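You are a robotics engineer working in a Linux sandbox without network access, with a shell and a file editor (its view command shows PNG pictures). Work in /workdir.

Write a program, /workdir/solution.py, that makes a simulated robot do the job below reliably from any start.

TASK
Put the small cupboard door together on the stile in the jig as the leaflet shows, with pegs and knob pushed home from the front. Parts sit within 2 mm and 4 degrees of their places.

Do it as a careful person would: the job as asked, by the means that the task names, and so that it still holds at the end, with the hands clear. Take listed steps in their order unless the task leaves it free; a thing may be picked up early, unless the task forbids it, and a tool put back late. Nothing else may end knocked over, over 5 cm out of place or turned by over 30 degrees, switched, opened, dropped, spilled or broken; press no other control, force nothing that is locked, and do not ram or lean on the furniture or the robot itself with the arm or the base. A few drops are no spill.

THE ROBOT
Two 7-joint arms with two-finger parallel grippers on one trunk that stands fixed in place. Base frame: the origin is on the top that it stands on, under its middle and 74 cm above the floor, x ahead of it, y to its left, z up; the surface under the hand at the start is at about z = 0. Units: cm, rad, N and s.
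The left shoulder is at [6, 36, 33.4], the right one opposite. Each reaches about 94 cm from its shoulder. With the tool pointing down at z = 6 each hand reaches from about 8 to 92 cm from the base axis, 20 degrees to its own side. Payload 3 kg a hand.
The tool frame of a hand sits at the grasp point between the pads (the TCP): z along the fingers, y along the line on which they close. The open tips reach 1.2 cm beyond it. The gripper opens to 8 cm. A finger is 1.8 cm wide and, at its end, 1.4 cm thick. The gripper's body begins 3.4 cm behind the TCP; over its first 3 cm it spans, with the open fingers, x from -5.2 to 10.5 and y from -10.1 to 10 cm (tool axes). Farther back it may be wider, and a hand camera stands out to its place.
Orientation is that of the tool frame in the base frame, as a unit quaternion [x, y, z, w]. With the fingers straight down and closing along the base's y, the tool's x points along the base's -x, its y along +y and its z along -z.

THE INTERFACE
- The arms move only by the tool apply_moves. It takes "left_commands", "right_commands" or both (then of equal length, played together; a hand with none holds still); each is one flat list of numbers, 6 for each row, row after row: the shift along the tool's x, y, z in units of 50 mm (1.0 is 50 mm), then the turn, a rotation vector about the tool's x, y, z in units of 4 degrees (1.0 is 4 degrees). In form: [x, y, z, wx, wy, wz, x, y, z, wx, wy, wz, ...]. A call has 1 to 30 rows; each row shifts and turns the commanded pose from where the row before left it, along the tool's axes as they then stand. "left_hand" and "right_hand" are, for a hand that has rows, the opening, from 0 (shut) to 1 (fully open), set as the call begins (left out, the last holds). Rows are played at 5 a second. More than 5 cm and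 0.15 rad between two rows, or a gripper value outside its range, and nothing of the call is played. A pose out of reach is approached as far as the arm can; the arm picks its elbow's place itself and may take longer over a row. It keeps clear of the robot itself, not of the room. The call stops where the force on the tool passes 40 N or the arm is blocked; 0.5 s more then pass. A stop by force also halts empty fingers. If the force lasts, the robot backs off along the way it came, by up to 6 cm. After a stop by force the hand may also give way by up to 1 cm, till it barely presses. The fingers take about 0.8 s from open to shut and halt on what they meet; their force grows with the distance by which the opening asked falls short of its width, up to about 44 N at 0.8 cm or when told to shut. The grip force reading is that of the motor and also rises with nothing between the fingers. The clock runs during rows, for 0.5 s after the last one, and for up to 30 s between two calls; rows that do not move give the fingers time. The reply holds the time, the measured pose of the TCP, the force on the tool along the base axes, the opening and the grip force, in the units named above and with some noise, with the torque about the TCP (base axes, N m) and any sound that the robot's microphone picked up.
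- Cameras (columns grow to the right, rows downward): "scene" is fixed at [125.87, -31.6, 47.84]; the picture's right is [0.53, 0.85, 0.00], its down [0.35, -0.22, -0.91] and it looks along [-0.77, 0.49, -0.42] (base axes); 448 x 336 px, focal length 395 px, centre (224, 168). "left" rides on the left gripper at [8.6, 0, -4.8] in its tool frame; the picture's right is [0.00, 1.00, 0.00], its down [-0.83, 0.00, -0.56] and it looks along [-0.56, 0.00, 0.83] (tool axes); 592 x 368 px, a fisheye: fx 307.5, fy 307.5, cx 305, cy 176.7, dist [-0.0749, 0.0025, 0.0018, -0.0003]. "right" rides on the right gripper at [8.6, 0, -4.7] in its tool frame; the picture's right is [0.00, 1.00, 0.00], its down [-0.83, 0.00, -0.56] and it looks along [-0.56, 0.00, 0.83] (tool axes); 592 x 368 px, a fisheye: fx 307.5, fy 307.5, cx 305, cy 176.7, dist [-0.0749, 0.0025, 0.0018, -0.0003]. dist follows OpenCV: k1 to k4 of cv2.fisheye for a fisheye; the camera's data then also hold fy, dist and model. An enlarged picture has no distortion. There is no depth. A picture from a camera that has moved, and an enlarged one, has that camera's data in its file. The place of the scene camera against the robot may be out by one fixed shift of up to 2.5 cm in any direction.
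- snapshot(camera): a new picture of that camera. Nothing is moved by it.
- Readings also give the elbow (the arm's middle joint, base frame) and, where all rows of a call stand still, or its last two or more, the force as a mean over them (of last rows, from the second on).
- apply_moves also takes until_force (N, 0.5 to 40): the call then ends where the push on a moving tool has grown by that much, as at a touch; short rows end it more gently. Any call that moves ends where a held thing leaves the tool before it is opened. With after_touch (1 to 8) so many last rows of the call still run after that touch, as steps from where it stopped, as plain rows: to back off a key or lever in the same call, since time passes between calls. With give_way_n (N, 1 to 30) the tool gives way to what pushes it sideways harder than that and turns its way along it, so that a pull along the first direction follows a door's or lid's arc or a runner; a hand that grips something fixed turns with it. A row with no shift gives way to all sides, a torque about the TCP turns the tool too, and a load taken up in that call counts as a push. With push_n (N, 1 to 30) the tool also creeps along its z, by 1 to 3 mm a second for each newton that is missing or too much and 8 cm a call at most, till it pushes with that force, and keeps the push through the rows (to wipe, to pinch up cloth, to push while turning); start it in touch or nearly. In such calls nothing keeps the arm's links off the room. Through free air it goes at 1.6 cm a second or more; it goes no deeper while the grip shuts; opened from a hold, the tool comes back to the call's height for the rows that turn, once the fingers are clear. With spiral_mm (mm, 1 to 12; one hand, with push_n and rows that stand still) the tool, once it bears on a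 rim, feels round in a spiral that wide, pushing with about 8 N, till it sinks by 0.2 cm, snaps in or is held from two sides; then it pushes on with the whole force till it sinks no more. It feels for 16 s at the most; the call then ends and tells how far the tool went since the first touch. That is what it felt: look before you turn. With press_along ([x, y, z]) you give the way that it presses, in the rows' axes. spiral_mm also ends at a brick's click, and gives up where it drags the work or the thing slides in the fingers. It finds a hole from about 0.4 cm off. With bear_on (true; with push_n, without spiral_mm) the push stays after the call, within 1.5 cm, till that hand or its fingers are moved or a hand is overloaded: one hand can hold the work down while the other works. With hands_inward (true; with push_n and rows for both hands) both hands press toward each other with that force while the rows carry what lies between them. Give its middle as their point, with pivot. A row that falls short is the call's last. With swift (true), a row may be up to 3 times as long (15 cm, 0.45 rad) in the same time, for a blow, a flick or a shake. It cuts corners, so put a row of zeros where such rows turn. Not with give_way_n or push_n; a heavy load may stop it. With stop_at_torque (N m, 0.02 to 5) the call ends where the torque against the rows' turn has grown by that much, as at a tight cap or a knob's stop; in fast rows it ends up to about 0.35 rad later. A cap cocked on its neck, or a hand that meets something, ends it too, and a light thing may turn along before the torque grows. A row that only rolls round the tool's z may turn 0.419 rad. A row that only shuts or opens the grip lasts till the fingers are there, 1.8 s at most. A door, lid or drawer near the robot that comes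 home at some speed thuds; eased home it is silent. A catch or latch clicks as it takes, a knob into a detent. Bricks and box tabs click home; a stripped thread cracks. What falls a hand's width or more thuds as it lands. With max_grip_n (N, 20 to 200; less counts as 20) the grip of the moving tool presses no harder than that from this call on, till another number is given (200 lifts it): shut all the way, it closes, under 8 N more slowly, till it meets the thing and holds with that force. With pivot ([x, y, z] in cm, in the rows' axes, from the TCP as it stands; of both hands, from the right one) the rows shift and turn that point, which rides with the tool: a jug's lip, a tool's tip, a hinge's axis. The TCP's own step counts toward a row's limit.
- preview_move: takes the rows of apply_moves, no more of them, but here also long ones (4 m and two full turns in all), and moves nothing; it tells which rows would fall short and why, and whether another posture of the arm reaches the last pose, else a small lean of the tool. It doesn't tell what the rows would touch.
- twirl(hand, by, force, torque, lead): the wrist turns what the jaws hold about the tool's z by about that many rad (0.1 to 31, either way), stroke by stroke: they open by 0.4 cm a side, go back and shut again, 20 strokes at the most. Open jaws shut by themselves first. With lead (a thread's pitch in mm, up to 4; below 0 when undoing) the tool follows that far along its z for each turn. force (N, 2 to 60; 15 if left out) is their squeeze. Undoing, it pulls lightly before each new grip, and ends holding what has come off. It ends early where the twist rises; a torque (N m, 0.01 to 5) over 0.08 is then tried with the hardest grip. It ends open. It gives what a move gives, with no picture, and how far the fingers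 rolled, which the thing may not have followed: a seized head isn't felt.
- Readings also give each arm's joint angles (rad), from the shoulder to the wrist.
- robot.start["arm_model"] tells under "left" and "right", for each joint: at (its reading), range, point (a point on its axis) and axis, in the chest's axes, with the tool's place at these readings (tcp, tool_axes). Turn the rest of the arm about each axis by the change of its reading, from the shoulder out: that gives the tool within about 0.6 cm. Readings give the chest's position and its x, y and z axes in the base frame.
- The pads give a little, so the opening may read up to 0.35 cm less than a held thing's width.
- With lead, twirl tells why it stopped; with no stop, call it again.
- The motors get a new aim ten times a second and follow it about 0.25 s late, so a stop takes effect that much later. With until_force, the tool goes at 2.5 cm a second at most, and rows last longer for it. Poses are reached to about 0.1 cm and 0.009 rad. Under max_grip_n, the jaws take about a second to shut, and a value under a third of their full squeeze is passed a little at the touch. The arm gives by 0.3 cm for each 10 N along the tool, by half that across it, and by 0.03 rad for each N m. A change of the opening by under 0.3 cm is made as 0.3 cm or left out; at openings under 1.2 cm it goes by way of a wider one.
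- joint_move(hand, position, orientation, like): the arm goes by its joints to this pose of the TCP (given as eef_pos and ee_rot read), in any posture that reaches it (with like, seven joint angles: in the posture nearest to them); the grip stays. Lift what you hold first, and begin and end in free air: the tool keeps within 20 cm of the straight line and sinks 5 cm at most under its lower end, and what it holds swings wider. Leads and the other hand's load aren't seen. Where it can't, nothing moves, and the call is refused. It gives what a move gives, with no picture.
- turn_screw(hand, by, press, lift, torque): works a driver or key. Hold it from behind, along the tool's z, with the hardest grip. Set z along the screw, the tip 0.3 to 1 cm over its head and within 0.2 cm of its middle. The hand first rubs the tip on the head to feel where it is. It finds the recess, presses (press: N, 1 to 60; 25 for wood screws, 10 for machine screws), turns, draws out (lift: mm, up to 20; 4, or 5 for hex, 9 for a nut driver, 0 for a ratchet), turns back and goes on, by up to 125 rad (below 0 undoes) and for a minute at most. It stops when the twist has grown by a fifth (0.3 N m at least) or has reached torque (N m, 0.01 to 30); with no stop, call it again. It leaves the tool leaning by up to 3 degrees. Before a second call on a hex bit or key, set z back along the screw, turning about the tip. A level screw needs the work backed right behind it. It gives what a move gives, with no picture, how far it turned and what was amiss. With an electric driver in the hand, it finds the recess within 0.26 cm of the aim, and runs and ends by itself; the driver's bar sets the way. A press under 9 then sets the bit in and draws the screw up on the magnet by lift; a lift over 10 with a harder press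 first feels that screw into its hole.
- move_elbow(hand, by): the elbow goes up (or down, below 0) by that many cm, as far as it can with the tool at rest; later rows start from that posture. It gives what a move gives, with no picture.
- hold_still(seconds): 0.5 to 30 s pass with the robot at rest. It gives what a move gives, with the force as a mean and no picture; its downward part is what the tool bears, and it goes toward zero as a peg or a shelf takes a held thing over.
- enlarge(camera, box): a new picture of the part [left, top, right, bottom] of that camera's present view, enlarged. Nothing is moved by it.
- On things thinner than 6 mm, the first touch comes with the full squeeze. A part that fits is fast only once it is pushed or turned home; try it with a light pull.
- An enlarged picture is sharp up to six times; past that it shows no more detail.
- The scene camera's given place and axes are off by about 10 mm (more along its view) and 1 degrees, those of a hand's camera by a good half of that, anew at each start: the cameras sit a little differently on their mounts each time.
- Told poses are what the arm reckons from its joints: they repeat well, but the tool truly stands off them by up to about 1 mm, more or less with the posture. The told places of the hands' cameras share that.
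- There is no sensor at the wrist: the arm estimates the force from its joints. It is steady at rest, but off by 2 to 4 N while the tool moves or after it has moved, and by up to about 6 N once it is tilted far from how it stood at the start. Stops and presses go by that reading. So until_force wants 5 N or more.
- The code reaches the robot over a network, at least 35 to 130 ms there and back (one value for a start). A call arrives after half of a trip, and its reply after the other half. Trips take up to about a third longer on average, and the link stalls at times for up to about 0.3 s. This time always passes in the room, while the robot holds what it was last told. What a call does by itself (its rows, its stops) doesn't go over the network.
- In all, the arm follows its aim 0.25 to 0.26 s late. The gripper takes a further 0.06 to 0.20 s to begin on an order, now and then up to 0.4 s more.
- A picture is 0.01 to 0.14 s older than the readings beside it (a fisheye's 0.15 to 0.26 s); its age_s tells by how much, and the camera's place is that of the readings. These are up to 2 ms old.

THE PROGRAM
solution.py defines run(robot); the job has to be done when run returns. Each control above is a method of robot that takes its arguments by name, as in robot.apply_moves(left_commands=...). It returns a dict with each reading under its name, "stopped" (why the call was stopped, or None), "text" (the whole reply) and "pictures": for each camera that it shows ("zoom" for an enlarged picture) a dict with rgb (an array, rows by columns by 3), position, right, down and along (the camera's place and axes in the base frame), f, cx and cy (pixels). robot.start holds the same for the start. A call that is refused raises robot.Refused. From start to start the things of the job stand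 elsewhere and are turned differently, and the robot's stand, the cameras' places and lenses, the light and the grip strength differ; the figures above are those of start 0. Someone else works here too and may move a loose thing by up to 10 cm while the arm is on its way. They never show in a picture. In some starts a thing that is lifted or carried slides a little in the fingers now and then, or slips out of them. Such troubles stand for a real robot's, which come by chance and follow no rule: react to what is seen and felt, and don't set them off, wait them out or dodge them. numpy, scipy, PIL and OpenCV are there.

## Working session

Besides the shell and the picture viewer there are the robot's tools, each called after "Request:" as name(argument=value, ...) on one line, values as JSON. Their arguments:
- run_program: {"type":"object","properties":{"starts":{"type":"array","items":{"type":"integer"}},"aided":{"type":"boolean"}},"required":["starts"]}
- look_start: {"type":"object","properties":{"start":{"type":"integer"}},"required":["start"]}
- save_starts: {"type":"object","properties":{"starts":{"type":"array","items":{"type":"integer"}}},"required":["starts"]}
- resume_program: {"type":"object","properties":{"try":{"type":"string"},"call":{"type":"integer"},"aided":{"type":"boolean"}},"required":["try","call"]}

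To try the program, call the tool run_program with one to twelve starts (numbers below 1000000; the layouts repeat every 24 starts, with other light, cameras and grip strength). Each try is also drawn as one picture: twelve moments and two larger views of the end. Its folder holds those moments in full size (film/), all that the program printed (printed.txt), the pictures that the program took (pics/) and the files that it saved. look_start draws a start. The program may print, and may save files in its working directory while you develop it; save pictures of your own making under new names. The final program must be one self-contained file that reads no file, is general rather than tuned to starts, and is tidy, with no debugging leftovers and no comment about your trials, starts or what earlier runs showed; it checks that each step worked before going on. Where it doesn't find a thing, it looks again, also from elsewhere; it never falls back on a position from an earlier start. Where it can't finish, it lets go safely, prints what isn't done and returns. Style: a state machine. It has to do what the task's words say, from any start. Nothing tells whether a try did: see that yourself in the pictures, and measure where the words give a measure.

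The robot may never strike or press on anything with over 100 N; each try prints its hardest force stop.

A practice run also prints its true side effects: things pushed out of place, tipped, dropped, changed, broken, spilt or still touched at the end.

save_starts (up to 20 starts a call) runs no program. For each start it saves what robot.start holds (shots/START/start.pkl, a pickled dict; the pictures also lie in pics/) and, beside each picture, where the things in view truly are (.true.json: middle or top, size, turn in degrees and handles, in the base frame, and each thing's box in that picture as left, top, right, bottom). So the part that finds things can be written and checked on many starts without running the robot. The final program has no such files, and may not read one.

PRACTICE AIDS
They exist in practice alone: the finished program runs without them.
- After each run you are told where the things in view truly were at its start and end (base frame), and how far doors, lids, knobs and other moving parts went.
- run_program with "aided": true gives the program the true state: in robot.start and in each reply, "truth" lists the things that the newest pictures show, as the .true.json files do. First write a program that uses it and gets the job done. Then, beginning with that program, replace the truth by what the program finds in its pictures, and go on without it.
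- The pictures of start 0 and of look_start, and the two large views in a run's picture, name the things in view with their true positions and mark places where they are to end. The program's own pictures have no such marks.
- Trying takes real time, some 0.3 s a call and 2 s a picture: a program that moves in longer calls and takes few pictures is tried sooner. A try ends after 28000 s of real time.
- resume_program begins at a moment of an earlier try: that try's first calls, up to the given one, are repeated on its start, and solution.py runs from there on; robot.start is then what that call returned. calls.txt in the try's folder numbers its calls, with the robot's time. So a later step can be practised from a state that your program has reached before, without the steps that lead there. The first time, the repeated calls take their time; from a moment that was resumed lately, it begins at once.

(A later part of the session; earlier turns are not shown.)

```bash
cd /workdir; cat src/e_robot.py src/g_grips.py
```

```text
# ----------------------------------------------------------------------------
# The arms: clearance, paths, moves and pictures
# ----------------------------------------------------------------------------
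class Trouble(Exception):
    """A step did not work."""


class Arm(Body):
    """One arm. As a body it is its tool frame, on which a held part rides."""

    def __init__(self, name, model, chest):
        super().__init__(name, None, np.eye(4))
        self.name, self.chain = name, Chain(model, chest)
        self.lens = Lens()
        self.q, self.gap, self.force = self.chain.at, 8.0, np.zeros(3)
        self.load, self.hold = None, None     # the part in the hand, and how it was taken
        shoulder, _, upper, elbow, wrist, _, flange = self.chain.points
        bend, side, back = self.chain.axes[3], self.chain.axes[5], -self.chain.tool[:3, 2]
        fore = self.chain.axes[4] * np.sign(self.chain.axes[4] @ (wrist - elbow))
        balls = [(1, shoulder + s * (upper - shoulder), 6.3) for s in (0.45, 0.7, 0.95)]
        balls += [(2, elbow + s * bend, 5.8) for s in (-6, 0, 6)]
        balls += [(4, wrist - s * fore + t * side, r) for s, t, r in
                  ((35, 0, 5.8), (29, 0, 5.8), (23, 0, 5.6), (18, 5, 4.6), (12, 8, 4), (6, 9, 4), (0, 8, 5.2))]
        balls += [(5, wrist + s * side, 5.2) for s in (-1, 3)]
        balls += [(5, flange + s * back, 4.8) for s in (7.5, 11, 14.5)]
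        self.ball_links, self.ball_points, self.ball_radii = (np.array(c) for c in zip(*balls))
        self.column = Boxes.span(both(8, shoulder[0]), both(8, shoulder[1]), (0, shoulder[2] + 6))
        self.column += Boxes.span((shoulder[0] - 16, shoulder[0] + 9), both(10, shoulder[1]), (0, 14))

    def balls(self, links):
        m = links[:, self.ball_links]
        return np.einsum("nkab,kb->nka", m[..., :3, :3], self.ball_points) + m[..., :3, 3]

    def limbs(self, q=None, swell=0.9):
        """Boxes round the links."""
        links = self.chain.links(self.q if q is None else q)
        poses = links[0, self.ball_links].copy()
        poses[:, :3, 3] = self.balls(links)[0]
        return Boxes(poses, swell * self.ball_radii[:, None] * np.ones(3))

    @property
    def boxes(self):
        return (HAND + fingers(self.gap)).at(self.pose) + self.limbs()


class Rig:
    """The robot, and the bodies that it has to keep clear of."""

    def __init__(self, robot):
        self.robot, self.rng = robot, np.random.default_rng(1)
        start = robot.start
        chest = pose(np.array(start["chest axes"]).T, start["chest position"])
        self.arms = self.left, self.right = [Arm(n, start["arm_model"][n], chest) for n in ("left", "right")]
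        self.scene_lens = Lens()
        self.cameras = start["pictures"]
        self.room = (Boxes.span((-40, 140), both(120), (-20, 0)) + Boxes.span((-20, 8), both(8), (0, 110))
                     + self.left.column + self.right.column)
        self.bodies, self.unseen = [], Boxes()
        self.read(start)

    def other(self, arm):
        return self.right if arm is self.left else self.left

    def read(self, reply):
        for arm in self.arms:
            if arm.name + "_eef_pos" in reply:
                arm.pose = pose(Rotation.from_quat(reply[arm.name + "_ee_rot"]).as_matrix(),
                                reply[arm.name + "_eef_pos"])
                arm.q = np.array(reply[arm.name + "_joint angles"])
                arm.gap = reply[arm.name + "_finger_gap"]
                arm.force = np.array(reply[arm.name + "_wrist_force"])
        return reply

    # -- clearance -----------------------------------------------------------
    def obstacles(self, arm, ignore=(), alone=False):
        bodies = [b for b in self.bodies if b not in ignore and arm not in b.lineage()]
        return self.room + self.unseen + boxes_of(bodies) + (Boxes() if alone else self.other(arm).boxes.grown(1.0))

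    def shell(self, arm, gap=None):
        """The hand with what it holds, in the tool frame."""
        boxes = HAND + fingers(arm.gap if gap is None else gap)
        return boxes + arm.load.shape.boxes.at(arm.load.place) if arm.load else boxes

    def clearance(self, arm, q, shell, obstacles):
        """How far hand and links stay from the obstacles in each posture; links count as 1.5 cm thicker."""
        links = arm.chain.links(q)
        tools, balls = links[:, 6] @ arm.chain.tool, arm.balls(links)
        gaps = obstacles.distances(balls[:, 2:].reshape(-1, 3)).min(axis=0).reshape(len(links), -1)
        gaps = (gaps - arm.ball_radii[2:]).min(axis=1) - 1.5
        own = np.einsum("nba,nkb->nka", tools[:, :3, :3], balls[:, :11] - tools[:, None, :3, 3])
        own = (shell + HAND).distances(own.reshape(-1, 3)).min(axis=0).reshape(len(links), -1) - arm.ball_radii[:11]
        return np.minimum(np.minimum(gaps, own.min(axis=1) - 0.5), shell.gaps(tools, obstacles))

    def postures(self, arm, goals, tries=8):
        """Postures for each goal, (goals, tries, 7), and how awkward each is (inf where it falls short)."""
        goals = np.reshape(goals, (-1, 4, 4))
        chain = arm.chain
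        seeds = np.tile(chain.at, (len(goals), tries, 1))
        way = goals[:, :3, 3] - 15 * goals[:, :3, 2] - chain.points[0]
        seeds[..., 0] = chain.axes[0, 2] * np.arctan2(way[:, 1], way[:, 0])[:, None]
        seeds[..., 1:6] = 0.5, 0, 1.8, 0, 1.2
        seeds[..., 6] = np.resize([0.8, -2.4, -0.8], tries)
        seeds[:, 4:, :6] += self.rng.normal(size=seeds[:, 4:, :6].shape) * [0.3, 0.2, 0.4, 0.2, 1.0, 0.4]
        seeds[:, 3] = arm.q
        q, ok = chain.solve(np.repeat(goals, tries, axis=0), seeds, 36, 0.08)
        cost = (4 * np.maximum(0.45 - chain.room(q), 0) + 0.8 * np.abs(q[:, 2]) + 0.2 * np.abs(q[:, 4])
                + 3 * np.maximum(0.85 - q[:, 3], 0) + 2 * np.maximum(0.35 - q[:, 5], 0))
        ok &= (chain.room(q) > 0.12) & (q[:, 3] > 0.6)
        return q.reshape(len(goals), tries, 7), np.where(ok, cost, np.inf).reshape(len(goals), tries)

    def reachable(self, arm, goals, shell, obstacles, margin, tries=8):
        """For each goal the best posture that is clear, and its awkwardness."""
        q, cost = self.postures(arm, goals, tries)
        ok = np.isfinite(cost)
        if ok.any():
            cost[ok] = np.where(self.clearance(arm, q[ok], shell, obstacles) > margin, cost[ok], np.inf)
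        best = (cost + 0.1 * norm(q - arm.q, axis=2)).argmin(axis=1)
        rows = np.arange(len(q))
        return q[rows, best], cost[rows, best]

    # -- moves ---------------------------------------------------------------
    def leg_is_clear(self, arm, a, b, shell, obstacles, margins):
        share = np.linspace(0, 1, 4 + int(np.abs(b - a) @ [30, 30, 20, 20, 10, 10, 5]))
        q = a + share[:, None] * (b - a)
        path = arm.chain.forward(q)[:, :3, 3]
        way = unit(path[-1] - path[0])
        along = np.clip((path - path[0]) @ way, 0, norm(path[-1] - path[0]))
        if (norm(path - path[0] - along[:, None] * way, axis=1).max() > 17
                or path[:, 2].min() < min(path[0, 2], path[-1, 2]) - 4):
            return False
        need = np.minimum(2.0, np.minimum(margins[0] + 0.15 * norm(path - path[0], axis=1),
                                          margins[1] + 0.15 * norm(path - path[-1], axis=1)))
        return all((self.clearance(arm, q[part], shell, obstacles) > need[part]).all()
                   for part in (slice(2, None, 5), slice(None)))

    def route(self, arm, goal, barred):
        """Postures that lead to the goal posture in clear joint moves."""
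        shell, obstacles = self.shell(arm), self.obstacles(arm)
        nodes = np.array([arm.q, goal])
        for count in (0, 20, 60):
            if count:
                ends = arm.chain.forward(nodes[:2])
                shares = np.concatenate([[0, 0, 1, 1, 0.5, 0.5], self.rng.uniform(0, 1, count)])
                seeds = arm.q + shares[:, None] * (goal - arm.q)
                aims = arm.chain.forward(seeds)
                aims[:, :3, 3] = ends[0, :3, 3] + shares[:, None] * (ends[1, :3, 3] - ends[0, :3, 3])
                aims[:6, 2, 3] += 6, 16, 6, 16, 8, 20
                aims[6:, :3, 3] += self.rng.normal(size=(count, 3)) * [7, 7, 0]
                aims[6:, 2, 3] = self.rng.uniform(22, 48, count)
                extra = arm.chain.solve(aims, seeds, 12)[0]
                extra = extra[(self.clearance(arm, extra, shell, obstacles) > 1.5) & (arm.chain.room(extra) > 0.1)]
                nodes = np.vstack([nodes, extra])
            margins = np.minimum(2.0, self.clearance(arm, nodes, shell, obstacles) - 0.25)
            costs = norm(nodes[:, None] - nodes[None], axis=2) + 1.0
            for a, b in barred:
                costs[np.ix_(norm(nodes - a, axis=1) < 0.1, norm(nodes - b, axis=1) < 0.1)] = np.inf
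            clear = set()
            for _ in range(60):
                _, before = dijkstra(costs, indices=0, return_predecessors=True)
                if before[1] < 0:
                    break
                path = [1]
                while path[0]:
                    path.insert(0, before[path[0]])
                for a, b in zip(path, path[1:]):
                    if (a, b) not in clear and not self.leg_is_clear(arm, nodes[a], nodes[b], shell, obstacles,
                                                                     margins[[a, b]]):
                        costs[a, b] = np.inf
                        break
                    clear.add((a, b))
                else:
                    return nodes[path[1:]]
        raise Trouble(f"no clear way for the {arm.name} arm")

    def travel(self, arm, goal):
        """Go through free air to the goal posture."""
        barred = []
        for _ in range(5):
            for q in self.route(arm, goal, barred):
                aim = arm.chain.forward(q)[0]
                try:
                    reply = self.read(self.robot.joint_move(
                        hand=arm.name, position=aim[:3, 3].tolist(), like=q.tolist(),
                        orientation=Rotation.from_matrix(aim[:3, :3]).as_quat().tolist()))
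                except self.robot.Refused:
                    barred.append((arm.q, q))
                    break
                if reply["stopped"] or apart(arm.pose, aim)[0] > 1:
                    raise Trouble(f"the {arm.name} arm was stopped on its way: {reply['stopped']}")
            else:
                self.read(self.robot.hold_still(seconds=0.7))
                return
        raise Trouble(f"the {arm.name} arm refuses every way")

    def go(self, arm, goal, margin=0.5):
        q, cost = self.reachable(arm, goal, self.shell(arm), self.obstacles(arm), margin, 24)
        if not np.isfinite(cost[0]):
            raise Trouble(f"out of the {arm.name} arm's reach")
        self.travel(arm, q[0])

    def play(self, arm, rows, **options):
        """Play rows of shifts (cm) and turns (rad); the reply is that of the last call made."""
        rows = np.reshape(rows, (-1, 6)) / ([5.0] * 3 + [4 * DEG] * 3)
        for first in range(0, len(rows), 30):
            options[arm.name + "_commands"] = rows[first:first + 30].ravel().tolist()
            reply = self.read(self.robot.apply_moves(**options))
            if reply["stopped"]:
                break
        return reply

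    @staticmethod
    def rows(start, goal, step):
        far, angle = apart(start, goal)
        count = max(1, math.ceil(far / step), math.ceil(angle / min(0.1, 0.08 * step)))
        marks = [between(start, goal, k / count) for k in range(count + 1)]
        return [untwist(inv(a) @ b) for a, b in zip(marks, marks[1:])]

    def glide(self, arm, goal, step=1.5, **options):
        """Move the tool on a straight line, by so many cm a row. Tells whether nothing stopped it."""
        return not self.play(arm, self.rows(arm.pose, goal, step), **options)["stopped"]

    def settle(self, arm, goal, step=1.5, within=0.025):
        """Glide through free air, then take up what is left of the error."""
        for _ in range(4):
            if not self.glide(arm, goal, step):
                raise Trouble(f"the {arm.name} hand met something")
            far, angle = apart(arm.pose, goal)
            if far < within and angle < within / 6:
                break
        if far > 0.4 or angle > 0.04:
            raise Trouble(f"the {arm.name} hand falls short")

    def jaws(self, arm, gap, **options):
        self.play(arm, np.zeros((1, 6)), **{arm.name + "_hand": float(np.clip(gap / 8, 0, 1))}, **options)

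    # -- pictures ------------------------------------------------------------
    def view_of(self, picture, arm):
        own = Boxes() if arm is None else (HAND.only([0]) + fingers(arm.gap)).at(arm.pose)
        others = boxes_of([a for a in self.arms if a is not arm])
        return View(picture, arm.lens if arm else self.scene_lens, own.grown(0.12) + others)

    def picture(self, arm, points):
        """An enlarged picture of the points by the arm's camera, or by the scene camera for None."""
        name = arm.name if arm else "scene"
        data = self.cameras[name]
        camera = arm.pose @ CAMERA_MOUNT @ arm.lens.fix if arm else View(data, self.scene_lens).pose
        p = carry(inv(camera), points)
        corners = np.clip(p[:, :2] / np.maximum(p[:, 2:], 0.5), -0.95, 0.95)
        corners = grid(*np.transpose([corners.min(axis=0), corners.max(axis=0)]))
        if arm:
            angle = np.arctan(norm(corners, axis=1))[:, None]
            corners = unit(corners) * angle * (1 + data["dist"][0] * angle ** 2)
        size = np.array(data["rgb"].shape[1::-1])
        pixels = corners * data["f"] + [data["cx"], data["cy"]]
        low, high = np.clip(pixels.min(axis=0), 0, size), np.clip(pixels.max(axis=0), 0, size)
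        half = np.clip((high - low) / 2, size / 12, 190)
        middle = np.clip((low + high) / 2, np.minimum(half, size / 2), np.maximum(size - half, size / 2))
        box = np.concatenate([np.maximum(middle - half, 0), np.minimum(middle + half, size)])
        return self.view_of(self.robot.enlarge(camera=name, box=box.round().astype(int).tolist())["pictures"]["zoom"], arm)

    def viewpoint(self, arm, target, eyes, penalties=None, unlike=()):
        """A clear posture from which the arm's camera, at one of the eyes, looks at the target.

        Cameras that are turned as in the views named by unlike count as worse.
        """
        goals, costs = [], []
        for k, eye in enumerate(eyes):
            aim = frame(target - eye, np.cross(target - eye, [0.6, 0.8, 0.01]), eye)
            for roll in np.arange(10) * math.pi / 5:
                camera = aim @ turn(Z, roll) @ turn(X, -0.08)
                goals.append(camera @ inv(CAMERA_MOUNT))
                costs.append((0 if penalties is None else penalties[k])
                             + sum(max(0, camera[:3, 1] @ v.told[:3, 1]) ** 2 for v in unlike))
        goals, costs = np.array(goals), np.array(costs, float)
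        shell, obstacles = self.shell(arm), self.obstacles(arm)
        keep = (goals[:, 2, 2] < 0.2) & (shell.gaps(goals, obstacles) > 2)
        if not keep.any():
            return None, np.inf
        q, cost = self.reachable(arm, goals[keep], shell, obstacles, 1.5, 5)
        cost += costs[keep] + 0.3 * norm(q - arm.q, axis=1)
        return q[cost.argmin()], cost.min()

    def park(self, arm, unless_above=np.inf):
        """Draw the arm back, high on its own side."""
        goal = frame(-Z, Y, arm.chain.points[0] * [1, 1.35, 0] + [33, 0, 46])
        if apart(arm.pose, goal)[0] > 3 and arm.middle[2] < unless_above:
            self.go(arm, goal)


# ----------------------------------------------------------------------------
# Ways to hold each kind of part, and the choice among them
# ----------------------------------------------------------------------------
TIP = 1.2      # how far the fingertips reach beyond the tool's origin


class Grips:
    """Tool poses in a part's frame that close on one width, each with a cost.

    Grips that are not sure, being shallow or skewed, only serve to lay a part down elsewhere.
    """

    def __init__(self, shape, width, rows, sure=True):
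        held = np.array([row[0] @ flip for row in rows for flip in (np.eye(4), turn(Z, math.pi))])
        costs = np.repeat([row[1] for row in rows], 2)
        keep = HAND.gaps(held, shape.boxes) > 0.25
        self.width, self.sure, self.tools, self.costs = width, sure, held[keep], costs[keep]


def pinch(closing, angle, at):
    """The tool at a point, closing along one axis and turned about it from pointing down."""
    return shift(*at) @ turn(closing, angle) @ frame(-Z, closing, (0, 0, 0))


def rail_grips():
    wide, flat, skewed, tenon = [], [], [], []
    for angle in np.arange(0, 360, 15) * DEG:
        side = np.sign(round(math.sin(angle), 3))
        for z, back in itertools.product((-3.8, -2, 0, 2, 3.8), (0, 0.45, 0.7) if side else (0,)):
            cost = 0.5 * back + 0.03 * z * z
            wide.append((pinch(X, angle, (0, -side * back, z)), cost))
            flat.append((pinch(Y, angle, (side * 1.4 * back, 0, z)), cost))
    for side, roll in itertools.product((-1, 1), np.array([-24, -16, -11, -6, 0, 6, 11, 16, 24]) * DEG):
        for rows, closing, up, top, half, spots, bites in (
                (skewed, X, Y, 1.0, 1.6, (-3.8, -2, 0, 2, 3.8), (0.5, 0.75, 1.1)),
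                (skewed, Y, X, 1.6, 1.0, (-3.8, -2, 0, 2, 3.8), (0.6, 1.1)),
                (tenon, X, Y, 0.4, 1.0, (-6.0, 6.0), (0.5, 0.75))):
            for z, bite in itertools.product(spots, bites):
                height = top - bite + TIP * math.cos(roll) - half * math.sin(abs(roll))
                taken = turn(Z, roll) @ frame(-side * up, closing, (0, 0, 0))
                rows.append((moved(taken, side * height * up + z * Z), 0.03 * z * z + 4 * abs(roll) + 2 / bite, 2 * half))
    return [Grips(RAIL, 3.2, wide), Grips(RAIL, 2.0, flat)] + [
        Grips(RAIL, width, [row[:2] for row in skewed + tenon if row[2] == width], sure=False) for width in (2.0, 3.2)]


def panel_grips():
    return [Grips(PANEL, 1.3, [(turn(Y, half) @ pinch(Y, angle, (0, 0, 3.0)), abs(angle))
                               for half in (0, math.pi) for angle in np.array([-15, 0, 15]) * DEG])]


def stile_grips():
    return [Grips(KNOB_STILE, 2.0, [(pinch(Y, math.pi + angle, (x, 0, -0.4)), abs(angle) + 0.2 * abs(x))
                                    for x in (-3, 0, 3) for angle in np.array([-30, -15, 0, 15, 30]) * DEG])]


def pin_grips(shape, width, middle):
    """The fingers' foremost corner stays just behind the shoulder, level with the axis."""
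    costed = []
    for roll, tilt in itertools.product(np.arange(0, 360, 15) * DEG, np.array([30, 35, 40, 50, 60]) * DEG):
        ahead, under = 0.9 * math.cos(tilt) + 1.2 * math.sin(tilt), 1.2 * math.cos(tilt) - 0.9 * math.sin(tilt)
        costed.append((turn(Y, roll) @ pinch(X, tilt, (0, middle - ahead, under - 0.15)), 0.0))
    return [Grips(shape, width, costed)]


class Part(Body):
    """A loose part of the door."""

    KINDS = {"stile": (KNOB_STILE, stile_grips()), "panel": (PANEL, panel_grips()), "rail": (RAIL, rail_grips()),
             "knob": (KNOB, pin_grips(KNOB, 2.2, -0.5)), "peg": (PEG, pin_grips(PEG, 1.3, 0.0))}

    def __init__(self, kind, place, base=None):
        shape, self.grips = self.KINDS[kind]
        super().__init__(kind, shape, place, base)
        self.slot, self.rest = None, place     # its slot in the door, and where on the board it was last at rest
        self.grooves = np.zeros(2)            # evidence of a groove on a rail's -x and +x side
        self.moves = 0                        # how often it has been laid elsewhere


BACK = 7.0     # how far behind a grip the hand starts and ends
LIFT = 6.0     # how far a part is lifted
Hold = collections.namedtuple("Hold", "cost width gap tool sure")
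Plan = collections.namedtuple("Plan", "cost arm hold target q_pick q_place")


def room_along(shell, tools, obstacles, *paths):
    """The least clearance of the shell at the poses and on straight paths from them."""
    room = shell.gaps(tools, obstacles)
    for path, share in itertools.product(paths, (0.2, 0.5, 1.0)):
        live = room > -0.4
        poses = tools[live].copy()
        poses[:, :3, 3] += share * np.broadcast_to(path, (len(tools), 3))[live]
        room[live] = np.minimum(room[live], shell.gaps(poses, obstacles))
    return room


def postures_along(rig, arm, tools, paths, obstacles):
    """For each tool pose, the posture at the end of its first path and how awkward it is (inf if out of reach)."""
    q, cost = rig.reachable(arm, tools, Boxes(), obstacles, 0.0, 6)
    cost += 0.05 * norm(q - arm.q, axis=1)
    for path in paths[::-1]:
        goals = tools.copy()
        goals[:, :3, 3] += path
        outer, ok = arm.chain.solve(goals, q, 12)
        ok &= (arm.chain.room(outer) > 0.12) & (outer[:, 3] > 0.55)
        cost[~(ok & (rig.clearance(arm, outer, Boxes(), obstacles) > 0))] = np.inf
    return outer, cost


def holds_for(part, obstacles, sure):
    """The ways to take the part where it lies."""
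    holds = []
    if room_along(part.shape.boxes, moved(part.pose, 0.5 * Z)[None], obstacles, LIFT * Z)[0] < -0.3:
        return holds
    for grips in part.grips:
        left = np.full(len(grips.costs), grips.sure or not sure)
        for spare, extra in ((2.2, 0), (1.4, 0.3), (0.8, 0.8)):
            gap = min(8.0, grips.width + spare)
            picks = part.pose @ grips.tools[left]
            room = room_along(HAND.grown(0.25) + fingers(gap), picks, obstacles, -BACK * picks[:, :3, 2], LIFT * Z)
            room[fingers(gap).gaps(grips.tools[left], part.shape.boxes) < 0.15] = 0
            for k, free in zip(np.nonzero(left)[0], room):
                if free > 0.12:
                    cost = grips.costs[k] + extra + 1.5 * max(0.4 - free, 0)
                    holds.append(Hold(cost, grips.width, gap, grips.tools[k], grips.sure))
                    left[k] = False
    return holds


def choose(rig, part, targets, arrival, liking=None, sure=True):
    """The best plan that takes the part to one of the target poses, the last stretch being arrival; or None.

    liking gives a further cost from the tool poses and the targets.
    """
    obstacles = rig.room + boxes_of([b for b in rig.bodies if b is not part])
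    held = part.base in rig.arms
    holds = [part.base.hold._replace(tool=inv(part.place))] if held else holds_for(part, obstacles, sure)
    if not holds or not len(targets):
        return None
    h, t = grid(range(len(holds)), range(len(targets))).astype(int).T
    targets = np.asarray(targets)
    picks = (part.pose @ np.array([hold.tool for hold in holds]))[h]
    places = targets[t] @ np.array([hold.tool for hold in holds])[h]
    widths, costs = np.array([(hold.width, hold.cost) for hold in holds])[h].T
    costs += liking(places, targets[t]) if liking else 0
    for width in set(widths):
        live = (widths == width) & (places[:, 2, 2] < 0.3) & np.isfinite(costs)
        room = room_along(HAND.grown(0.25) + fingers(width + 0.9), places[live], obstacles,
                          -BACK * places[live, :3, 2], -arrival)
        costs[live] += np.where(room > 0.05, 1.5 * np.maximum(0.4 - room, 0), np.inf)
    order = [k for k in np.argsort(costs) if np.isfinite(costs[k]) and places[k, 2, 2] < 0.3]
    best = None
    for first in range(0, min(len(order), 600), 50):
        batch = order[first:first + 50]
        if best and costs[batch[0]] + 0.8 > best.cost:
            break
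        for arm in [part.base] if held else rig.arms:
            q_pick, one = np.tile(arm.q, (len(batch), 1)), 0
            if not held:
                q_pick, one = postures_along(rig, arm, picks[batch], [-BACK * picks[batch, :3, 2], LIFT * Z], obstacles)
            q_place, two = postures_along(rig, arm, places[batch], [-arrival, -BACK * places[batch, :3, 2]], obstacles)
            total = costs[batch] + one + two + 0.1 * norm(q_pick - q_place, axis=1)
            k = total.argmin()
            if total[k] < (best.cost if best else np.inf):
                best = Plan(total[k], arm, holds[h[batch[k]]], targets[t[batch[k]]], q_pick[k], q_place[k])
    return best


def free_spots(rig, board, rail):
    """Poses of a rail lying flat on the board with room for a leaning hand, the roomiest and nearest first."""
    obstacles = rig.room + boxes_of([b for b in rig.bodies if b is not rail])
    obstacles = obstacles.only(obstacles.poses[:, 2, 3] + obstacles.halves[:, 2] > DECK + 0.5)
    places = grid(np.arange(-33, 22, 1.5), np.arange(-14, 15, 2), np.arange(0, 180, 15) * DEG)
    spots = board.pose @ on_table(places) @ shift(z=DECK + 1) @ turn(X, 90 * DEG)
    spots = spots[RAIL.boxes.gaps(spots, obstacles) > 1.2]
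    ends = np.stack([carry(inv(board.pose), (spots @ shift(z=z))[:, :3, 3]) for z in (-3, 3)])
    spots = spots[(np.abs(ends[..., :2]) < [34, 15.5]).all(axis=(0, 2))]
    room = np.zeros(len(spots))
    for grip in (pinch(X, -60 * DEG, (0, 0.7, 0)), pinch(X, -120 * DEG, (0, 0.7, 0)) @ turn(Z, math.pi)):
        room += np.clip((HAND + fingers(5.4)).gaps(spots @ grip, obstacles), -0.2, 1.0)
    order = np.argsort(0.02 * norm(spots[:, :3, 3] - rail.middle, axis=1) - room)
    chosen = []
    for spot in spots[order[room[order] > 0.3]]:
        if len(chosen) < 8 and all(norm(spot[:3, 3] - c[:3, 3]) > 5 or abs(spot[:3, 2] @ c[:3, 2]) < 0.8 for c in chosen):
            chosen.append(spot)
    return chosen


Slide = collections.namedtuple("Slide", "cost arm tool target q")
PRESS_GAP = 3.6


def choose_slide(rig, board, rail):
    """A plan to press on a lying rail with both fingertips and slide it to where it can be taken; or None."""
    obstacles = rig.room + boxes_of([b for b in rig.bodies if b is not rail])
    start, level = rail.pose, np.abs(rail.pose[2, :2]).argmax()
    if abs(start[2, level]) < 0.98:
        return None
    half, up = (1.6, 1.0)[level], np.sign(start[2, level]) * np.eye(3)[level]
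    walls = obstacles.only(obstacles.poses[:, 2, 3] + obstacles.halves[:, 2] > start[2, 3] - half + 0.5)
    moves = grid(np.arange(-30, 31, 2), np.arange(-8, 9), np.arange(-60, 61, 15) * DEG)
    moves[:, :2] = moves[:, :2] @ board.pose[:2, :2].T

    def along(moves, share):
        return shift(*rail.middle) @ on_table(share * moves) @ shift(*-rail.middle) @ start

    def borne(poses):
        spots = np.abs(carry(inv(board.pose), [(poses @ shift(z=z))[:, :3, 3] for z in (-2.5, 2.5)])[..., :2])
        return (np.minimum([35, 17] - spots, 1.5).min(axis=(0, 2)) if start[2, 3] - half > DECK / 2
                else np.minimum([50, 34] - spots, 1.5).min(axis=(0, 2)))

    shares = np.linspace(1, 0.1, 10)
    free, firm = RAIL.boxes.gaps(start[None], walls)[0], borne(start[None])[0]
    for share in shares:
        poses = along(moves, share)
        moves = moves[(RAIL.boxes.gaps(poses, walls) > min(0.6, free - 0.1 + 0.7 * share))
                      & (borne(poses) > min(1.0, firm - 0.1))]
    grips = [frame(-up, side * np.eye(3)[1 - level], 0.45 * up + z * Z) for side in (-1, 1) for z in (-3.5, 0, 3.5)]
    room = np.sum([np.clip((HAND + fingers(5.4)).gaps(along(moves, 1) @ g, obstacles), 0, 0.6) for g in grips], axis=0)
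    costs = 0.1 * norm(moves[:, :2], axis=1) + 2 * np.abs(moves[:, 2]) - room
    order = [k for k in np.argsort(costs) if room[k] > 0.9][:80]
    moves, costs, plans = moves[order], costs[order], []
    for side, lean, arm in itertools.product((-1, 1), (0, -0.25, 0.25, -0.5, 0.5), rig.arms):
        tool = frame(-up, side * Z, half * up) @ turn(Y, lean) @ shift(-0.9 * np.sign(lean), 0, -TIP)
        shell = HAND + fingers(PRESS_GAP)
        if not len(moves) or room_along(shell, (start @ tool)[None], obstacles, -BACK * (start @ tool)[:3, 2])[0] < 0.5:
            continue
        q, cost = postures_along(rig, arm, (start @ tool)[None], [-BACK * (start @ tool)[:3, 2]], obstacles)
        total, now = costs + cost[0] + 2 * abs(lean), np.repeat(q, len(moves), axis=0)
        for share in shares[::-1]:
            live = np.isfinite(total)
            if live.any():
                now[live], ok = arm.chain.solve(along(moves[live], share) @ tool, now[live], 10)
                ok &= (arm.chain.room(now[live]) > 0.12) & (rig.clearance(arm, now[live], shell, obstacles) > 0.5)
                total[live] += np.where(ok, 0, np.inf)
        k = total.argmin()
        if np.isfinite(total[k]):
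            plans.append(Slide(total[k], arm, tool, along(moves[k:k + 1], 1)[0], q[0]))
    return min(plans, key=lambda plan: plan.cost, default=None)
```

```bash
cd /workdir; cat src/h_door.py src/i_bench.py
```

```text
# ----------------------------------------------------------------------------
# The door: its places in the leaflet's order, and the sorting of the rails
# ----------------------------------------------------------------------------
HALF_TURNS = [np.eye(4)] + [turn(axis, math.pi) for axis in (X, Y, Z)]
ROLLS = [turn(Y, a * DEG) for a in range(-90, 91, 15)]


# For each kind of part: its way in, how far it goes in, how far its leading end is ahead of its origin,
# the half size of a picture of that end, and a step aside from which its own hand's camera sees its place.
Fitting = collections.namedtuple("Fitting", "inward depth lead window aside")
FITTINGS = {"rail": Fitting(-Z, 2.4, 6.9, (4.5, 2, 3.5), (0, 0, 1)),
            "panel": Fitting(-Z, 11.95, 5.05, (6.5, 2, 4), (0, -2, 0)),
            "stile": Fitting(-Z, 2.4, 1.6, (13, 2, 4), (0, -5, 0)),
            "peg": Fitting(Y, SHANK, SHANK, (2.5, 3, 2.5), (0, -1, 2.5)),
            "knob": Fitting(Y, SHANK, SHANK, (2.5, 3.5, 2.5), (0, -1, 3))}


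class Slot:
    """The place of one part in the hinge stile's frame.

    The part may sit there in any of the turns, and goes into the parts in the host slots.
    """

    def __init__(self, name, kind, hinge, place, turns, hosts=()):
        self.name, self.kind, self.hinge, self.place, self.turns, self.hosts = name, kind, hinge, place, turns, hosts
        self.inward, self.depth, self.lead, self.window, self.aside = FITTINGS[kind]
        self.is_pin = turns is ROLLS
        self.corners = np.outer(JOINTS[::2] if kind == "stile" else [0], X)
        self.viewing = 26 if kind == "stile" else 13 if self.is_pin else 18
        self.pinched = self.is_pin and bool(hosts)     # nothing backs the door up there
        self.part, self.plan, self.done, self.presses = None, None, False, 0

    @property
    def way(self):
        return self.pose[:3, :3] @ inv(self.place)[:3, :3] @ self.inward

    @property
    def pose(self):
        """The place as the hosts now stand."""
        offsets = [untwist(inv(self.place) @ host.part.place @ inv(host.nearest(host.part.place)) @ self.place)
                   for host in self.hosts if host.part]
        return self.hinge.pose @ self.place @ twist(np.mean(offsets or [np.zeros(6)], axis=0))

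    def nearest(self, m, place=None):
        """The place in the one of its turns that is nearest to m."""
        place = self.place if place is None else place
        if self.is_pin:
            return frame(place[:3, 1], m[:3, 2], place[:3, 3]) @ frame(Y, Z, (0, 0, 0))
        return min((place @ t for t in self.turns), key=lambda p: apart(p, m)[1])


def door_steps(hinge):
    middle = Slot("middle rail", "rail", hinge, shift(0, 0, 6.1), HALF_TURNS)
    ends = [Slot("end rail", "rail", hinge, shift(x, 0, 6.1) @ turn(Z, math.pi * (x > 0)), HALF_TURNS[:2])
            for x in JOINTS[::2]]
    panels = [Slot("panel", "panel", hinge, shift(x / 2, 0, 6.1), HALF_TURNS, (middle, end))
              for x, end in zip(JOINTS[::2], ends)]
    stile = Slot("knob stile", "stile", hinge, shift(0, 0, 12.2) @ turn(X, math.pi), HALF_TURNS[:1], [middle] + ends)
    pegs = [Slot("peg", "peg", hinge, shift(x, -1, z), ROLLS, hosts)
            for z, hosts in ((HOLE, ()), (12.2 - HOLE, (stile,))) for x in JOINTS[::2]]
    knob = Slot("knob", "knob", hinge, shift(0, -1, 12.2 - HOLE), ROLLS, (stile,))
    return [[middle], ends, panels, [stile], pegs, [knob]]


GROOVE_SPOTS = grid(np.linspace(-0.85, 0.85, 18), np.linspace(-3.8, 3.8, 20))


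def side_points(rail, side):
    """Points across and along one of the rail's narrow sides: (across, along, 3)."""
    return carry(rail.pose, np.insert(GROOVE_SPOTS, 0, 1.65 * side, axis=1)).reshape(18, 20, 3)


def side_in_sight(rail, side, eye, screens):
    """Along the side, where the eye sees the whole of its breadth, and how squarely."""
    points = side_points(rail, side)
    seen = ~screens.hide(eye, points.reshape(-1, 3)).reshape(18, 20).any(axis=0)
    sight = inv(rail.pose)[:3, :3] @ unit(eye - points.mean(axis=(0, 1)))
    return seen, side * sight[0]


def groove_evidence(view, rail, side, screens):
    """How much the view speaks for (up to 1) or against (down to -1) a groove: sharp steps across the side."""
    seen, square = side_in_sight(rail, side, view.eye, screens + view.robot_boxes)
    pixels, inside = view.project(side_points(rail, side))
    seen &= inside.all(axis=0)
    if seen.sum() < 6 or square < 0.35 or norm(pixels[0, 10] - pixels[-1, 10]) < 22:
        return 0.0
    profile = np.median(np.log(view.pick(view.light, pixels[:, seen]) + 8), axis=1)
    step = np.abs(profile[5:-3] - profile[3:-5]).max()
    log("groove", side, round(float(step), 2), round(square, 2), seen.sum())  # DBG
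    return float(np.clip(math.log((step + 1e-3) / 0.19) / 0.6, -1, 1))


def sort_rails(rails):
    """The likeliest middle rail with the grooved side of each of the others, and the lead of that reading."""
    readings = []
    for middle in rails:
        ends = [r for r in rails if r is not middle]
        for sides in itertools.product((0, 1), repeat=len(ends)):
            readings.append((middle.grooves.sum() + sum(r.grooves[s] for r, s in zip(ends, sides)),
                             middle, dict(zip(ends, sides))))
    readings.sort(key=lambda reading: -reading[0])
    return readings[0][1], readings[0][2], readings[0][0] - readings[1][0]


# ----------------------------------------------------------------------------
# The bench: what the pictures have shown of the things on the table
# ----------------------------------------------------------------------------
# Pairs of an eye and what it looks at, in the board frame.
SURVEY = {"right": [((-25, 2, 42), (-22, 2, 2)), ((-44, 8, 33), (-22, -2, 2)), ((-16, 26, 44), (-14, 8, 2)),
                    ((-8, 8, 44), (-2, 28, 12))],
          "left": [((2, -6, 42), (-12, 0, 2)), ((-22, -32, 30), (-22, -8, 3)), ((-2, 14, 40), (-14, 8, 2)),
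                   ((16, -28, 32), (12, -4, 3))]}

# How far a fit may move each kind of thing: three shifts and three turns.
HAND_MOUNT = [0.6, 0.6, 1.0, 0.012, 0.012, 0.012]
SCENE_MOUNT = [1.5, 1.5, 2.5, 0.02, 0.02, 0.02]
FREE = [1, 1, 1, 0.03, 0.03, 0.03]
STEADY = [0.04, 0.04, 0.04, 0.001, 0.001, 0.001]
SWAY = [0.05, 0.05, 0.05, 0.001, 0.001, 0.001]
NEARBY = [0.15, 0.15, 0.15, 0.004, 0.004, 0.004]
ON_BOARD = [0.05, 0.05, 0.02, 0.003, 0.003, 0.003]
IN_JOINT = [0.03, 0.03, 0.02, 0.012, 0.012, 0.012]
LOOSE = [0.3, 0.3, 0.2, 0.04, 0.04, 0.06]
IN_HAND = [0.3, 0.05, 0.3, 0.01, 0.06, 0.01]
ASKEW = [0.3, 0.3, 0.3, 0.1, 0.1, 0.1]

Lost = collections.namedtuple("Lost", "kind near")


def directions(headings, heights):
    return np.array([[math.cos(a) * math.cos(e), math.sin(a) * math.cos(e), math.sin(e)]
                     for a, e in grid(headings, heights) * DEG])


def around(body, margin=1.0):
    """The corners of a box round the body."""
    ends = body.shape.edges[:, :2].reshape(-1, 3)
    return carry(body.pose, grid(*np.transpose([ends.min(axis=0) - margin, ends.max(axis=0) + margin])))


class Bench:
    """The board, the door and the loose parts, and the ways to look at them.

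    The board is fitted anew wherever a hand works, which takes up that arm's own error there;
    home is its pose from the survey.
    """

    def __init__(self, rig):
        self.rig, self.rng = rig, rig.rng
        self.board, self.home = Body("board", BOARD, np.eye(4)), None
        self.hinge, self.hinge_home = Body("hinge stile", HINGE_STILE, HINGE_AT, self.board), HINGE_AT
        self.leaflet = Body("leaflet", LEAFLET, np.eye(4))
        self.steps = door_steps(self.hinge)
        self.slots = [slot for step in self.steps for slot in step]
        self.bodies = rig.bodies = [self.board, self.hinge]
        self.bodies += [Part(kind, place, self.board) for kind, places in RACKS.items() for place in places]
        self.lost = [Lost("rail", None)] * 3
        self.views = []

    def loose(self, *kinds):
        return [b for b in self.bodies if isinstance(b, Part) and b.base is self.board and b.kind in (kinds or Part.KINDS)]

    def others(self, body):
        return boxes_of([b for b in self.bodies if b is not body])

    def reset(self):
        """Put board and door back as the survey found them."""
        self.board.pose, self.hinge.place = self.home, self.hinge_home
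        for slot in self.slots:
            if slot.done:
                slot.part.place = slot.nearest(slot.part.place)

    def lose(self, part, near):
        if part.slot:
            part.slot.part, part.slot.done = None, False
        self.bodies.remove(part)
        self.lost.append(Lost(part.kind, near))

    # -- the whole table -----------------------------------------------------
    def tour(self, stations, span):
        """Pictures from the stations, taken from above all that may stand on the table, and of the span."""
        rig, views = self.rig, []
        rig.unseen = Boxes.span((-45, 38), both(24), (0, 16)).at(self.board.pose)
        if self.leaflet not in self.bodies:
            rig.unseen += Boxes.span(both(35), (17, 55), (0, 27)).at(self.board.pose)
        for arm in rig.arms:
            rig.park(arm, unless_above=30)
        for arm in rig.arms[::-1]:
            own = []
            for eye, target in stations[arm.name]:
                offsets = np.vstack([np.zeros(3), 6 * np.eye(3), -6 * np.eye(3)[:2], 8 * self.rng.normal(size=(3, 3))])
                q, cost = rig.viewpoint(arm, carry(self.board.pose, target), carry(self.board.pose, eye + offsets),
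                                        0.15 * norm(offsets, axis=1), own)
                if np.isfinite(cost):
                    rig.travel(arm, q)
                    own.append(rig.picture(arm, carry(arm.pose @ CAMERA_MOUNT, grid((-7.2, 7.2), (-7.8, 5.5), [10]))))
            rig.park(arm)
            views += own
        rig.unseen = Boxes()
        return views + [rig.picture(None, carry(self.board.pose, points)) for points in span]

    def mounts(self, views, sway):
        rig = self.rig
        return {rig.left.lens: HAND_MOUNT, rig.right.lens: HAND_MOUNT, rig.scene_lens: SCENE_MOUNT,
                **dict.fromkeys(views, sway)}

    def survey(self):
        """Find the board, how the cameras sit, the leaflet and the lost parts. Tells whether the board was found."""
        rig = self.rig
        if self.home is None:
            cameras = {"left": rig.left, "right": rig.right, "scene": None}
            self.board.pose, _ = find_board([rig.view_of(p, cameras[name]) for name, p in rig.cameras.items()], self.rng)
        views = self.views = self.tour(SURVEY, [grid((-42, end), (-22, 24), (0, 10)) for end in (36, 2)])
        self.board.pose, _ = find_board(views, self.rng, self.board.pose)
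        marks = [self.hinge] + self.loose("stile", "panel") + [s.part for s in self.slots if s.part and not s.is_pin]
        slack = {self.board: [3, 3, 0.05, 0.001, 0.001, 0.1], **dict.fromkeys(marks)}
        fit(views, {**slack, **self.mounts([], None)}, rough=(3, 2, 1.2), reach=(), count=200)
        fit(views, {**slack, **self.mounts(views, FREE)}, rough=(1.5, 1, 0.6), reach=(0.8, 0.5, 0.3, 0.2), count=200)
        slack.update(dict.fromkeys(marks, ON_BOARD))
        shares = fit(views, {**slack, **self.mounts(views, STEADY)}, reach=(0.15, 0.1), count=200)
        log([untwist(l.fix) for l in self.mounts([], None)], [round(norm(v.sway[:3, 3]), 2) for v in views])  # DBG
        log("board", shares)  # DBG
        self.home, self.hinge_home = self.board.pose, self.hinge.place
        self.leaflet.pose, _ = find_leaflet(views, self.board, self.rng)
        if self.leaflet not in self.bodies:
            self.bodies.append(self.leaflet)
        fit(views, {self.leaflet: [1, 1, 0.01, 0.001, 0.001, 0.05]}, self.bodies, reach=(0.8, 0.4, 0.2))
        if min(shares[self.board][0], shares[self.hinge][0]) < 0.65:
            return False
        self.identify(views)
        return True

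    def calibrate(self):
        """Refine the cameras' mounts, the board and the parts with all pictures since the survey."""
        slack = {self.board: [0.3, 0.3, 0.05, 0.001, 0.001, 0.01], self.hinge: ON_BOARD}
        slack.update(dict.fromkeys(self.loose("rail", "stile", "panel"), [0.2, 0.2, 0.2, 0.03, 0.03, 0.03]))
        fit(self.views, {**slack, **self.mounts(self.views, STEADY)}, self.bodies, reach=(0.4, 0.2, 0.1, 0.06), count=150)
        self.home, self.hinge_home, self.views = self.board.pose, self.hinge.place, []

    def identify(self, views):
        """Give up the loose parts that the views don't show in their places, and find the lost ones."""
        for part in self.loose():
            before = part.place
            share, count = fit(views, {part: LOOSE}, self.bodies, reach=(0.5, 0.25, 0.12), count=100)[part]
            if count > 30 and share < 0.5:
                log("missing", part.kind, round(share, 2), count)  # DBG
                self.lose(part, carry(self.board.pose, before[:3, 3]))
            elif count < 100:
                part.place = before
        for lost in sorted(self.lost, key=lambda lost: list(Part.KINDS).index(lost.kind)):
            for body in find_parts(lost.kind, Part.KINDS[lost.kind][0], 1, views, self.board, self.bodies, self.rng,
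                                   lost.near, 60 if lost.near is None else 20):
                self.bodies.append(Part(lost.kind, inv(self.board.pose) @ body.pose, self.board))
                self.lost = [other for other in self.lost if other is not lost] + [lost] * (sum(o is lost for o in self.lost) - 1)
                log("found", lost.kind, untwist(self.bodies[-1].place))  # DBG

    def search(self, near):
        """Look for the lost parts from all round a point."""
        spot = np.append(carry(inv(self.board.pose), near)[:2], 2.0)
        turned = self.rng.uniform(0, 60)
        ring = [spot + 32 * way for way in directions(turned + np.arange(0, 360, 72), [58])] + [spot + 32 * Z]
        ring.sort(key=lambda eye: carry(self.board.pose, eye)[1])
        stations = {"right": [(eye, spot) for eye in ring[:3]], "left": [(eye, spot) for eye in ring[3:]]}
        views = self.tour(stations, [spot + CORNERS * [16, 16, 6]])
        fit(views, {self.board: None, self.hinge: None, **dict.fromkeys(views, NEARBY)}, self.bodies, reach=(0.3, 0.15))
        keep(views[:3], self.bodies, "search")  # DBG
        self.identify(views)

    # -- one thing from near by ----------------------------------------------
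    def look_at(self, target, eyes, penalties=None):
        """Bring the camera that does it most easily to one of the eyes; the arm, or None."""
        rig = self.rig
        choices = [(*rig.viewpoint(arm, target, eyes, penalties), arm) for arm in rig.arms if len(eyes)]
        q, cost, arm = min(choices, key=lambda choice: choice[1], default=(None, np.inf, None))
        if not np.isfinite(cost):
            return None
        rig.park(rig.other(arm))
        rig.travel(arm, q)
        return arm

    def look(self, arm, points):
        """Enlarged pictures of the points by the arm's camera and the scene camera."""
        return [self.rig.picture(arm, points), self.rig.picture(None, points).ride(self.board, self.home)]

    def read_side(self, rail, side):
        """Look for a groove in one of a rail's narrow sides. Tells whether the rail is still there."""
        screens, scored = self.others(rail), []
        for eye in np.vstack([rail.middle + far * directions(range(0, 360, 20), (22, 33, 44, 55, 75)) for far in (22, 34)]):
            if side * (eye - rail.middle) @ rail.pose[:3, 0] > 0.4 * norm(eye - rail.middle):
                seen, square = side_in_sight(rail, side, eye, screens)
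                if seen.sum() >= 8:
                    scored.append((3 * (1 - square) + 1.5 * (1 - seen.mean()) + 0.02 * norm(eye - rail.middle), eye))
        scored.sort(key=lambda s: s[0])
        scored = scored[:6] + scored[6:42:3]
        arm = self.look_at(rail.middle, np.array([s[1] for s in scored]), np.array([s[0] for s in scored]))
        if arm is None:
            return True
        view = self.rig.picture(arm, around(rail))
        there = seek([view], rail, shift(*rail.middle), [1.2, 1.2, 0.2, 0.03, 0.03, 0.15], LOOSE, self.bodies, self.rng) > 0.6
        keep([view], self.bodies, "side")  # DBG
        if there:
            rail.grooves[int(side > 0)] += groove_evidence(view, rail, side, screens)
            self.views += [view] if self.views else []
        return there

    def fit_door(self, views, focus, reach, extra=None, slack=NEARBY):
        """Fit board and door, and the extra bodies with their slack, as they stand round the focus."""
        slack = {self.board: (focus, slack), self.hinge: ON_BOARD, views[1]: SWAY}
        for slot in self.slots:
            if slot.done and not slot.is_pin:
                slot.part.place = slot.nearest(slot.part.place)
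                slack[slot.part] = (self.hinge.pose @ shift(slot.place[0, 3]), IN_JOINT)
        return fit(views, {**slack, **(extra or {})}, self.bodies, reach=reach)

    def align(self, views, focus):
        """Fit board and door afresh, from several starts across the hand camera's view. Gives the share that matches."""
        self.reset()
        door = [self.hinge] + [slot.part for slot in self.slots if slot.done and not slot.is_pin]
        fit(views[1:], {self.board: None, **dict.fromkeys(door), views[1]: NEARBY}, self.bodies, reach=(0.4, 0.2, 0.1), count=150)
        trials = []
        for step in sorted(0.22 * grid((0, -1, 1), (0, -1, 1)), key=norm):
            self.board.pose = moved(self.home, views[0].pose[:3, :2] @ step)
            shares = fit(views[:1], {self.board: (focus, NEARBY), **dict.fromkeys(door)}, self.bodies,
                         reach=(0.2, 0.1, 0.06), count=120)
            drift = norm(carry(self.board.pose @ inv(self.home), focus[:3, 3]) - focus[:3, 3])
            trials.append((overall(shares.values()) - 0.2 * drift, self.board.pose))
            if trials[-1][0] > 0.87:
                break
        self.board.pose = max(trials, key=lambda trial: trial[0])[1]
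        shares = self.fit_door(views, focus, (0.12, 0.08))
        log("align", [round(t[0], 2) for t in trials], round(overall(shares.values()), 2), carry(inv(self.home) @ self.board.pose @ inv(self.home), focus[:3, 3]) - carry(inv(self.home), focus[:3, 3]))  # DBG
        return overall(shares.values())

    def refit(self, part, arm, far=1.2, angle=0.15):
        """Look at a loose part and fit it anew, so far from where it was. Tells whether it is there."""
        views, before = self.look(arm, around(part, far + 1)), part.place
        self.align(views, shift(*part.middle))
        share = seek(views, part, shift(*part.middle), [far, far, 0.2, 0.03, 0.03, angle], LOOSE, self.bodies, self.rng)
        if share > 0.5:
            share = self.fit_door(views, shift(*part.middle), (0.15, 0.1, 0.06), {part: LOOSE})[part][0]
        keep(views, self.bodies, "refit")  # DBG
        if share < 0.6:
            part.place = before
        return share >= 0.6

    def measure(self, arm, points, focus, afresh=True):
        """Fit the held part and the door together. Gives the shares of the part's and the door's edges that match."""
        part, views = arm.load, self.look(arm, points)
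        slack = IN_HAND if arm.hold.sure else ASKEW
        before = self.board.place  # DBG
        if afresh:
            self.align(views, focus)
        if afresh or fit(views, {part: None}, self.bodies, reach=(0.1,))[part][0] < 0.6:
            if arm.hold.sure:
                part.place = twist(untwist(part.place @ arm.hold.tool) * [1, 0, 1, 0, 1, 0]) @ inv(arm.hold.tool)
            seek(views, part, arm.pose, np.array(slack) * [4, 2, 4, 4, 6, 1], slack, self.bodies, self.rng)
        firm = 1 if afresh else 0.25
        shares = self.fit_door(views, focus, (0.12, 0.08, 0.05), {part: (arm.pose, firm * np.array(slack))},
                               firm * np.array(NEARBY))
        held, _ = shares.pop(part)
        log("measure", part.kind, round(held, 2), "door", round(overall(shares.values()), 2), "hand", untwist(part.place @ arm.hold.tool), "" if afresh else untwist(inv(before) @ self.board.place)[:3])  # DBG
        keep(views, self.bodies, "measure")  # DBG
        return held, overall(shares.values())

    def standing_out(self, slot, views):
        """How far the slot's part stands out of its place; None where the views don't show it there."""
        part, done, trials = slot.part, slot.done, []
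        slot.done = False
        self.align(views, slot.pose)
        place, way = slot.nearest(part.pose, slot.pose), slot.way
        slack = (frame(way, X + Y + Z, place[:3, 3]), [0.03, 0.03, 0.2, 0.01, 0.01, 0.01])
        for out in (0, 0.25, 0.5, 0.8, 1.1, 1.5, 1.9, 2.3):
            part.pose = moved(place, -out * way)
            share, count = fit(views, {part: slack}, self.bodies, reach=(0.2, 0.1, 0.06), count=200)[part]
            trials.append((share * min(1, count / 30), part.place))
        share, part.place = max(trials, key=lambda trial: trial[0])
        slot.done = done
        out = max((place[:3, 3] - carry(part.pose, p) + place[:3, :3] @ p) @ way for p in slot.corners)
        log("out", slot.name, round(out, 3), [round(t[0], 2) for t in trials])  # DBG
        keep(views, self.bodies, "verify")  # DBG
        return out if share > 0.45 else None

    def inspect(self, slot):
        """How far the slot's part stands out, seen from near by across its way in."""
        part, place = slot.part, slot.pose
        target = place[:3, 3] - (0.6 if slot.is_pin else 0) * slot.way
        ways = directions(range(180, 361, 15), (5, 20, 35, 50, 65, 80)) @ self.hinge.pose[:3, :3].T
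        slant = np.abs(ways @ slot.way) if slot.is_pin else 1 - ways @ -self.hinge.pose[:3, 1]
        keep_ = (slant > 0.15) & (slant < 0.6) if slot.is_pin else slant < 0.3
        eyes = np.vstack([target + far * slot.viewing * ways[keep_] for far in (1, 1.4)])
        costs = np.tile(3 * slant[keep_], 2) + 0.04 * norm(eyes - target, axis=1)
        free = [not self.others(part).grown(-0.1).hide(eye, target[None] - 0.7 * self.hinge.pose[:3, 1])[0] for eye in eyes]
        order = [k for k in np.argsort(costs) if free[k]]
        order = order[:6] + order[6:48:3]
        arm = self.look_at(target, eyes[order], costs[order])
        if arm is None:
            raise Trouble(f"no camera gets a view of the {slot.name}")
        return self.standing_out(slot, self.look(arm, around(part, 2.0)))
```

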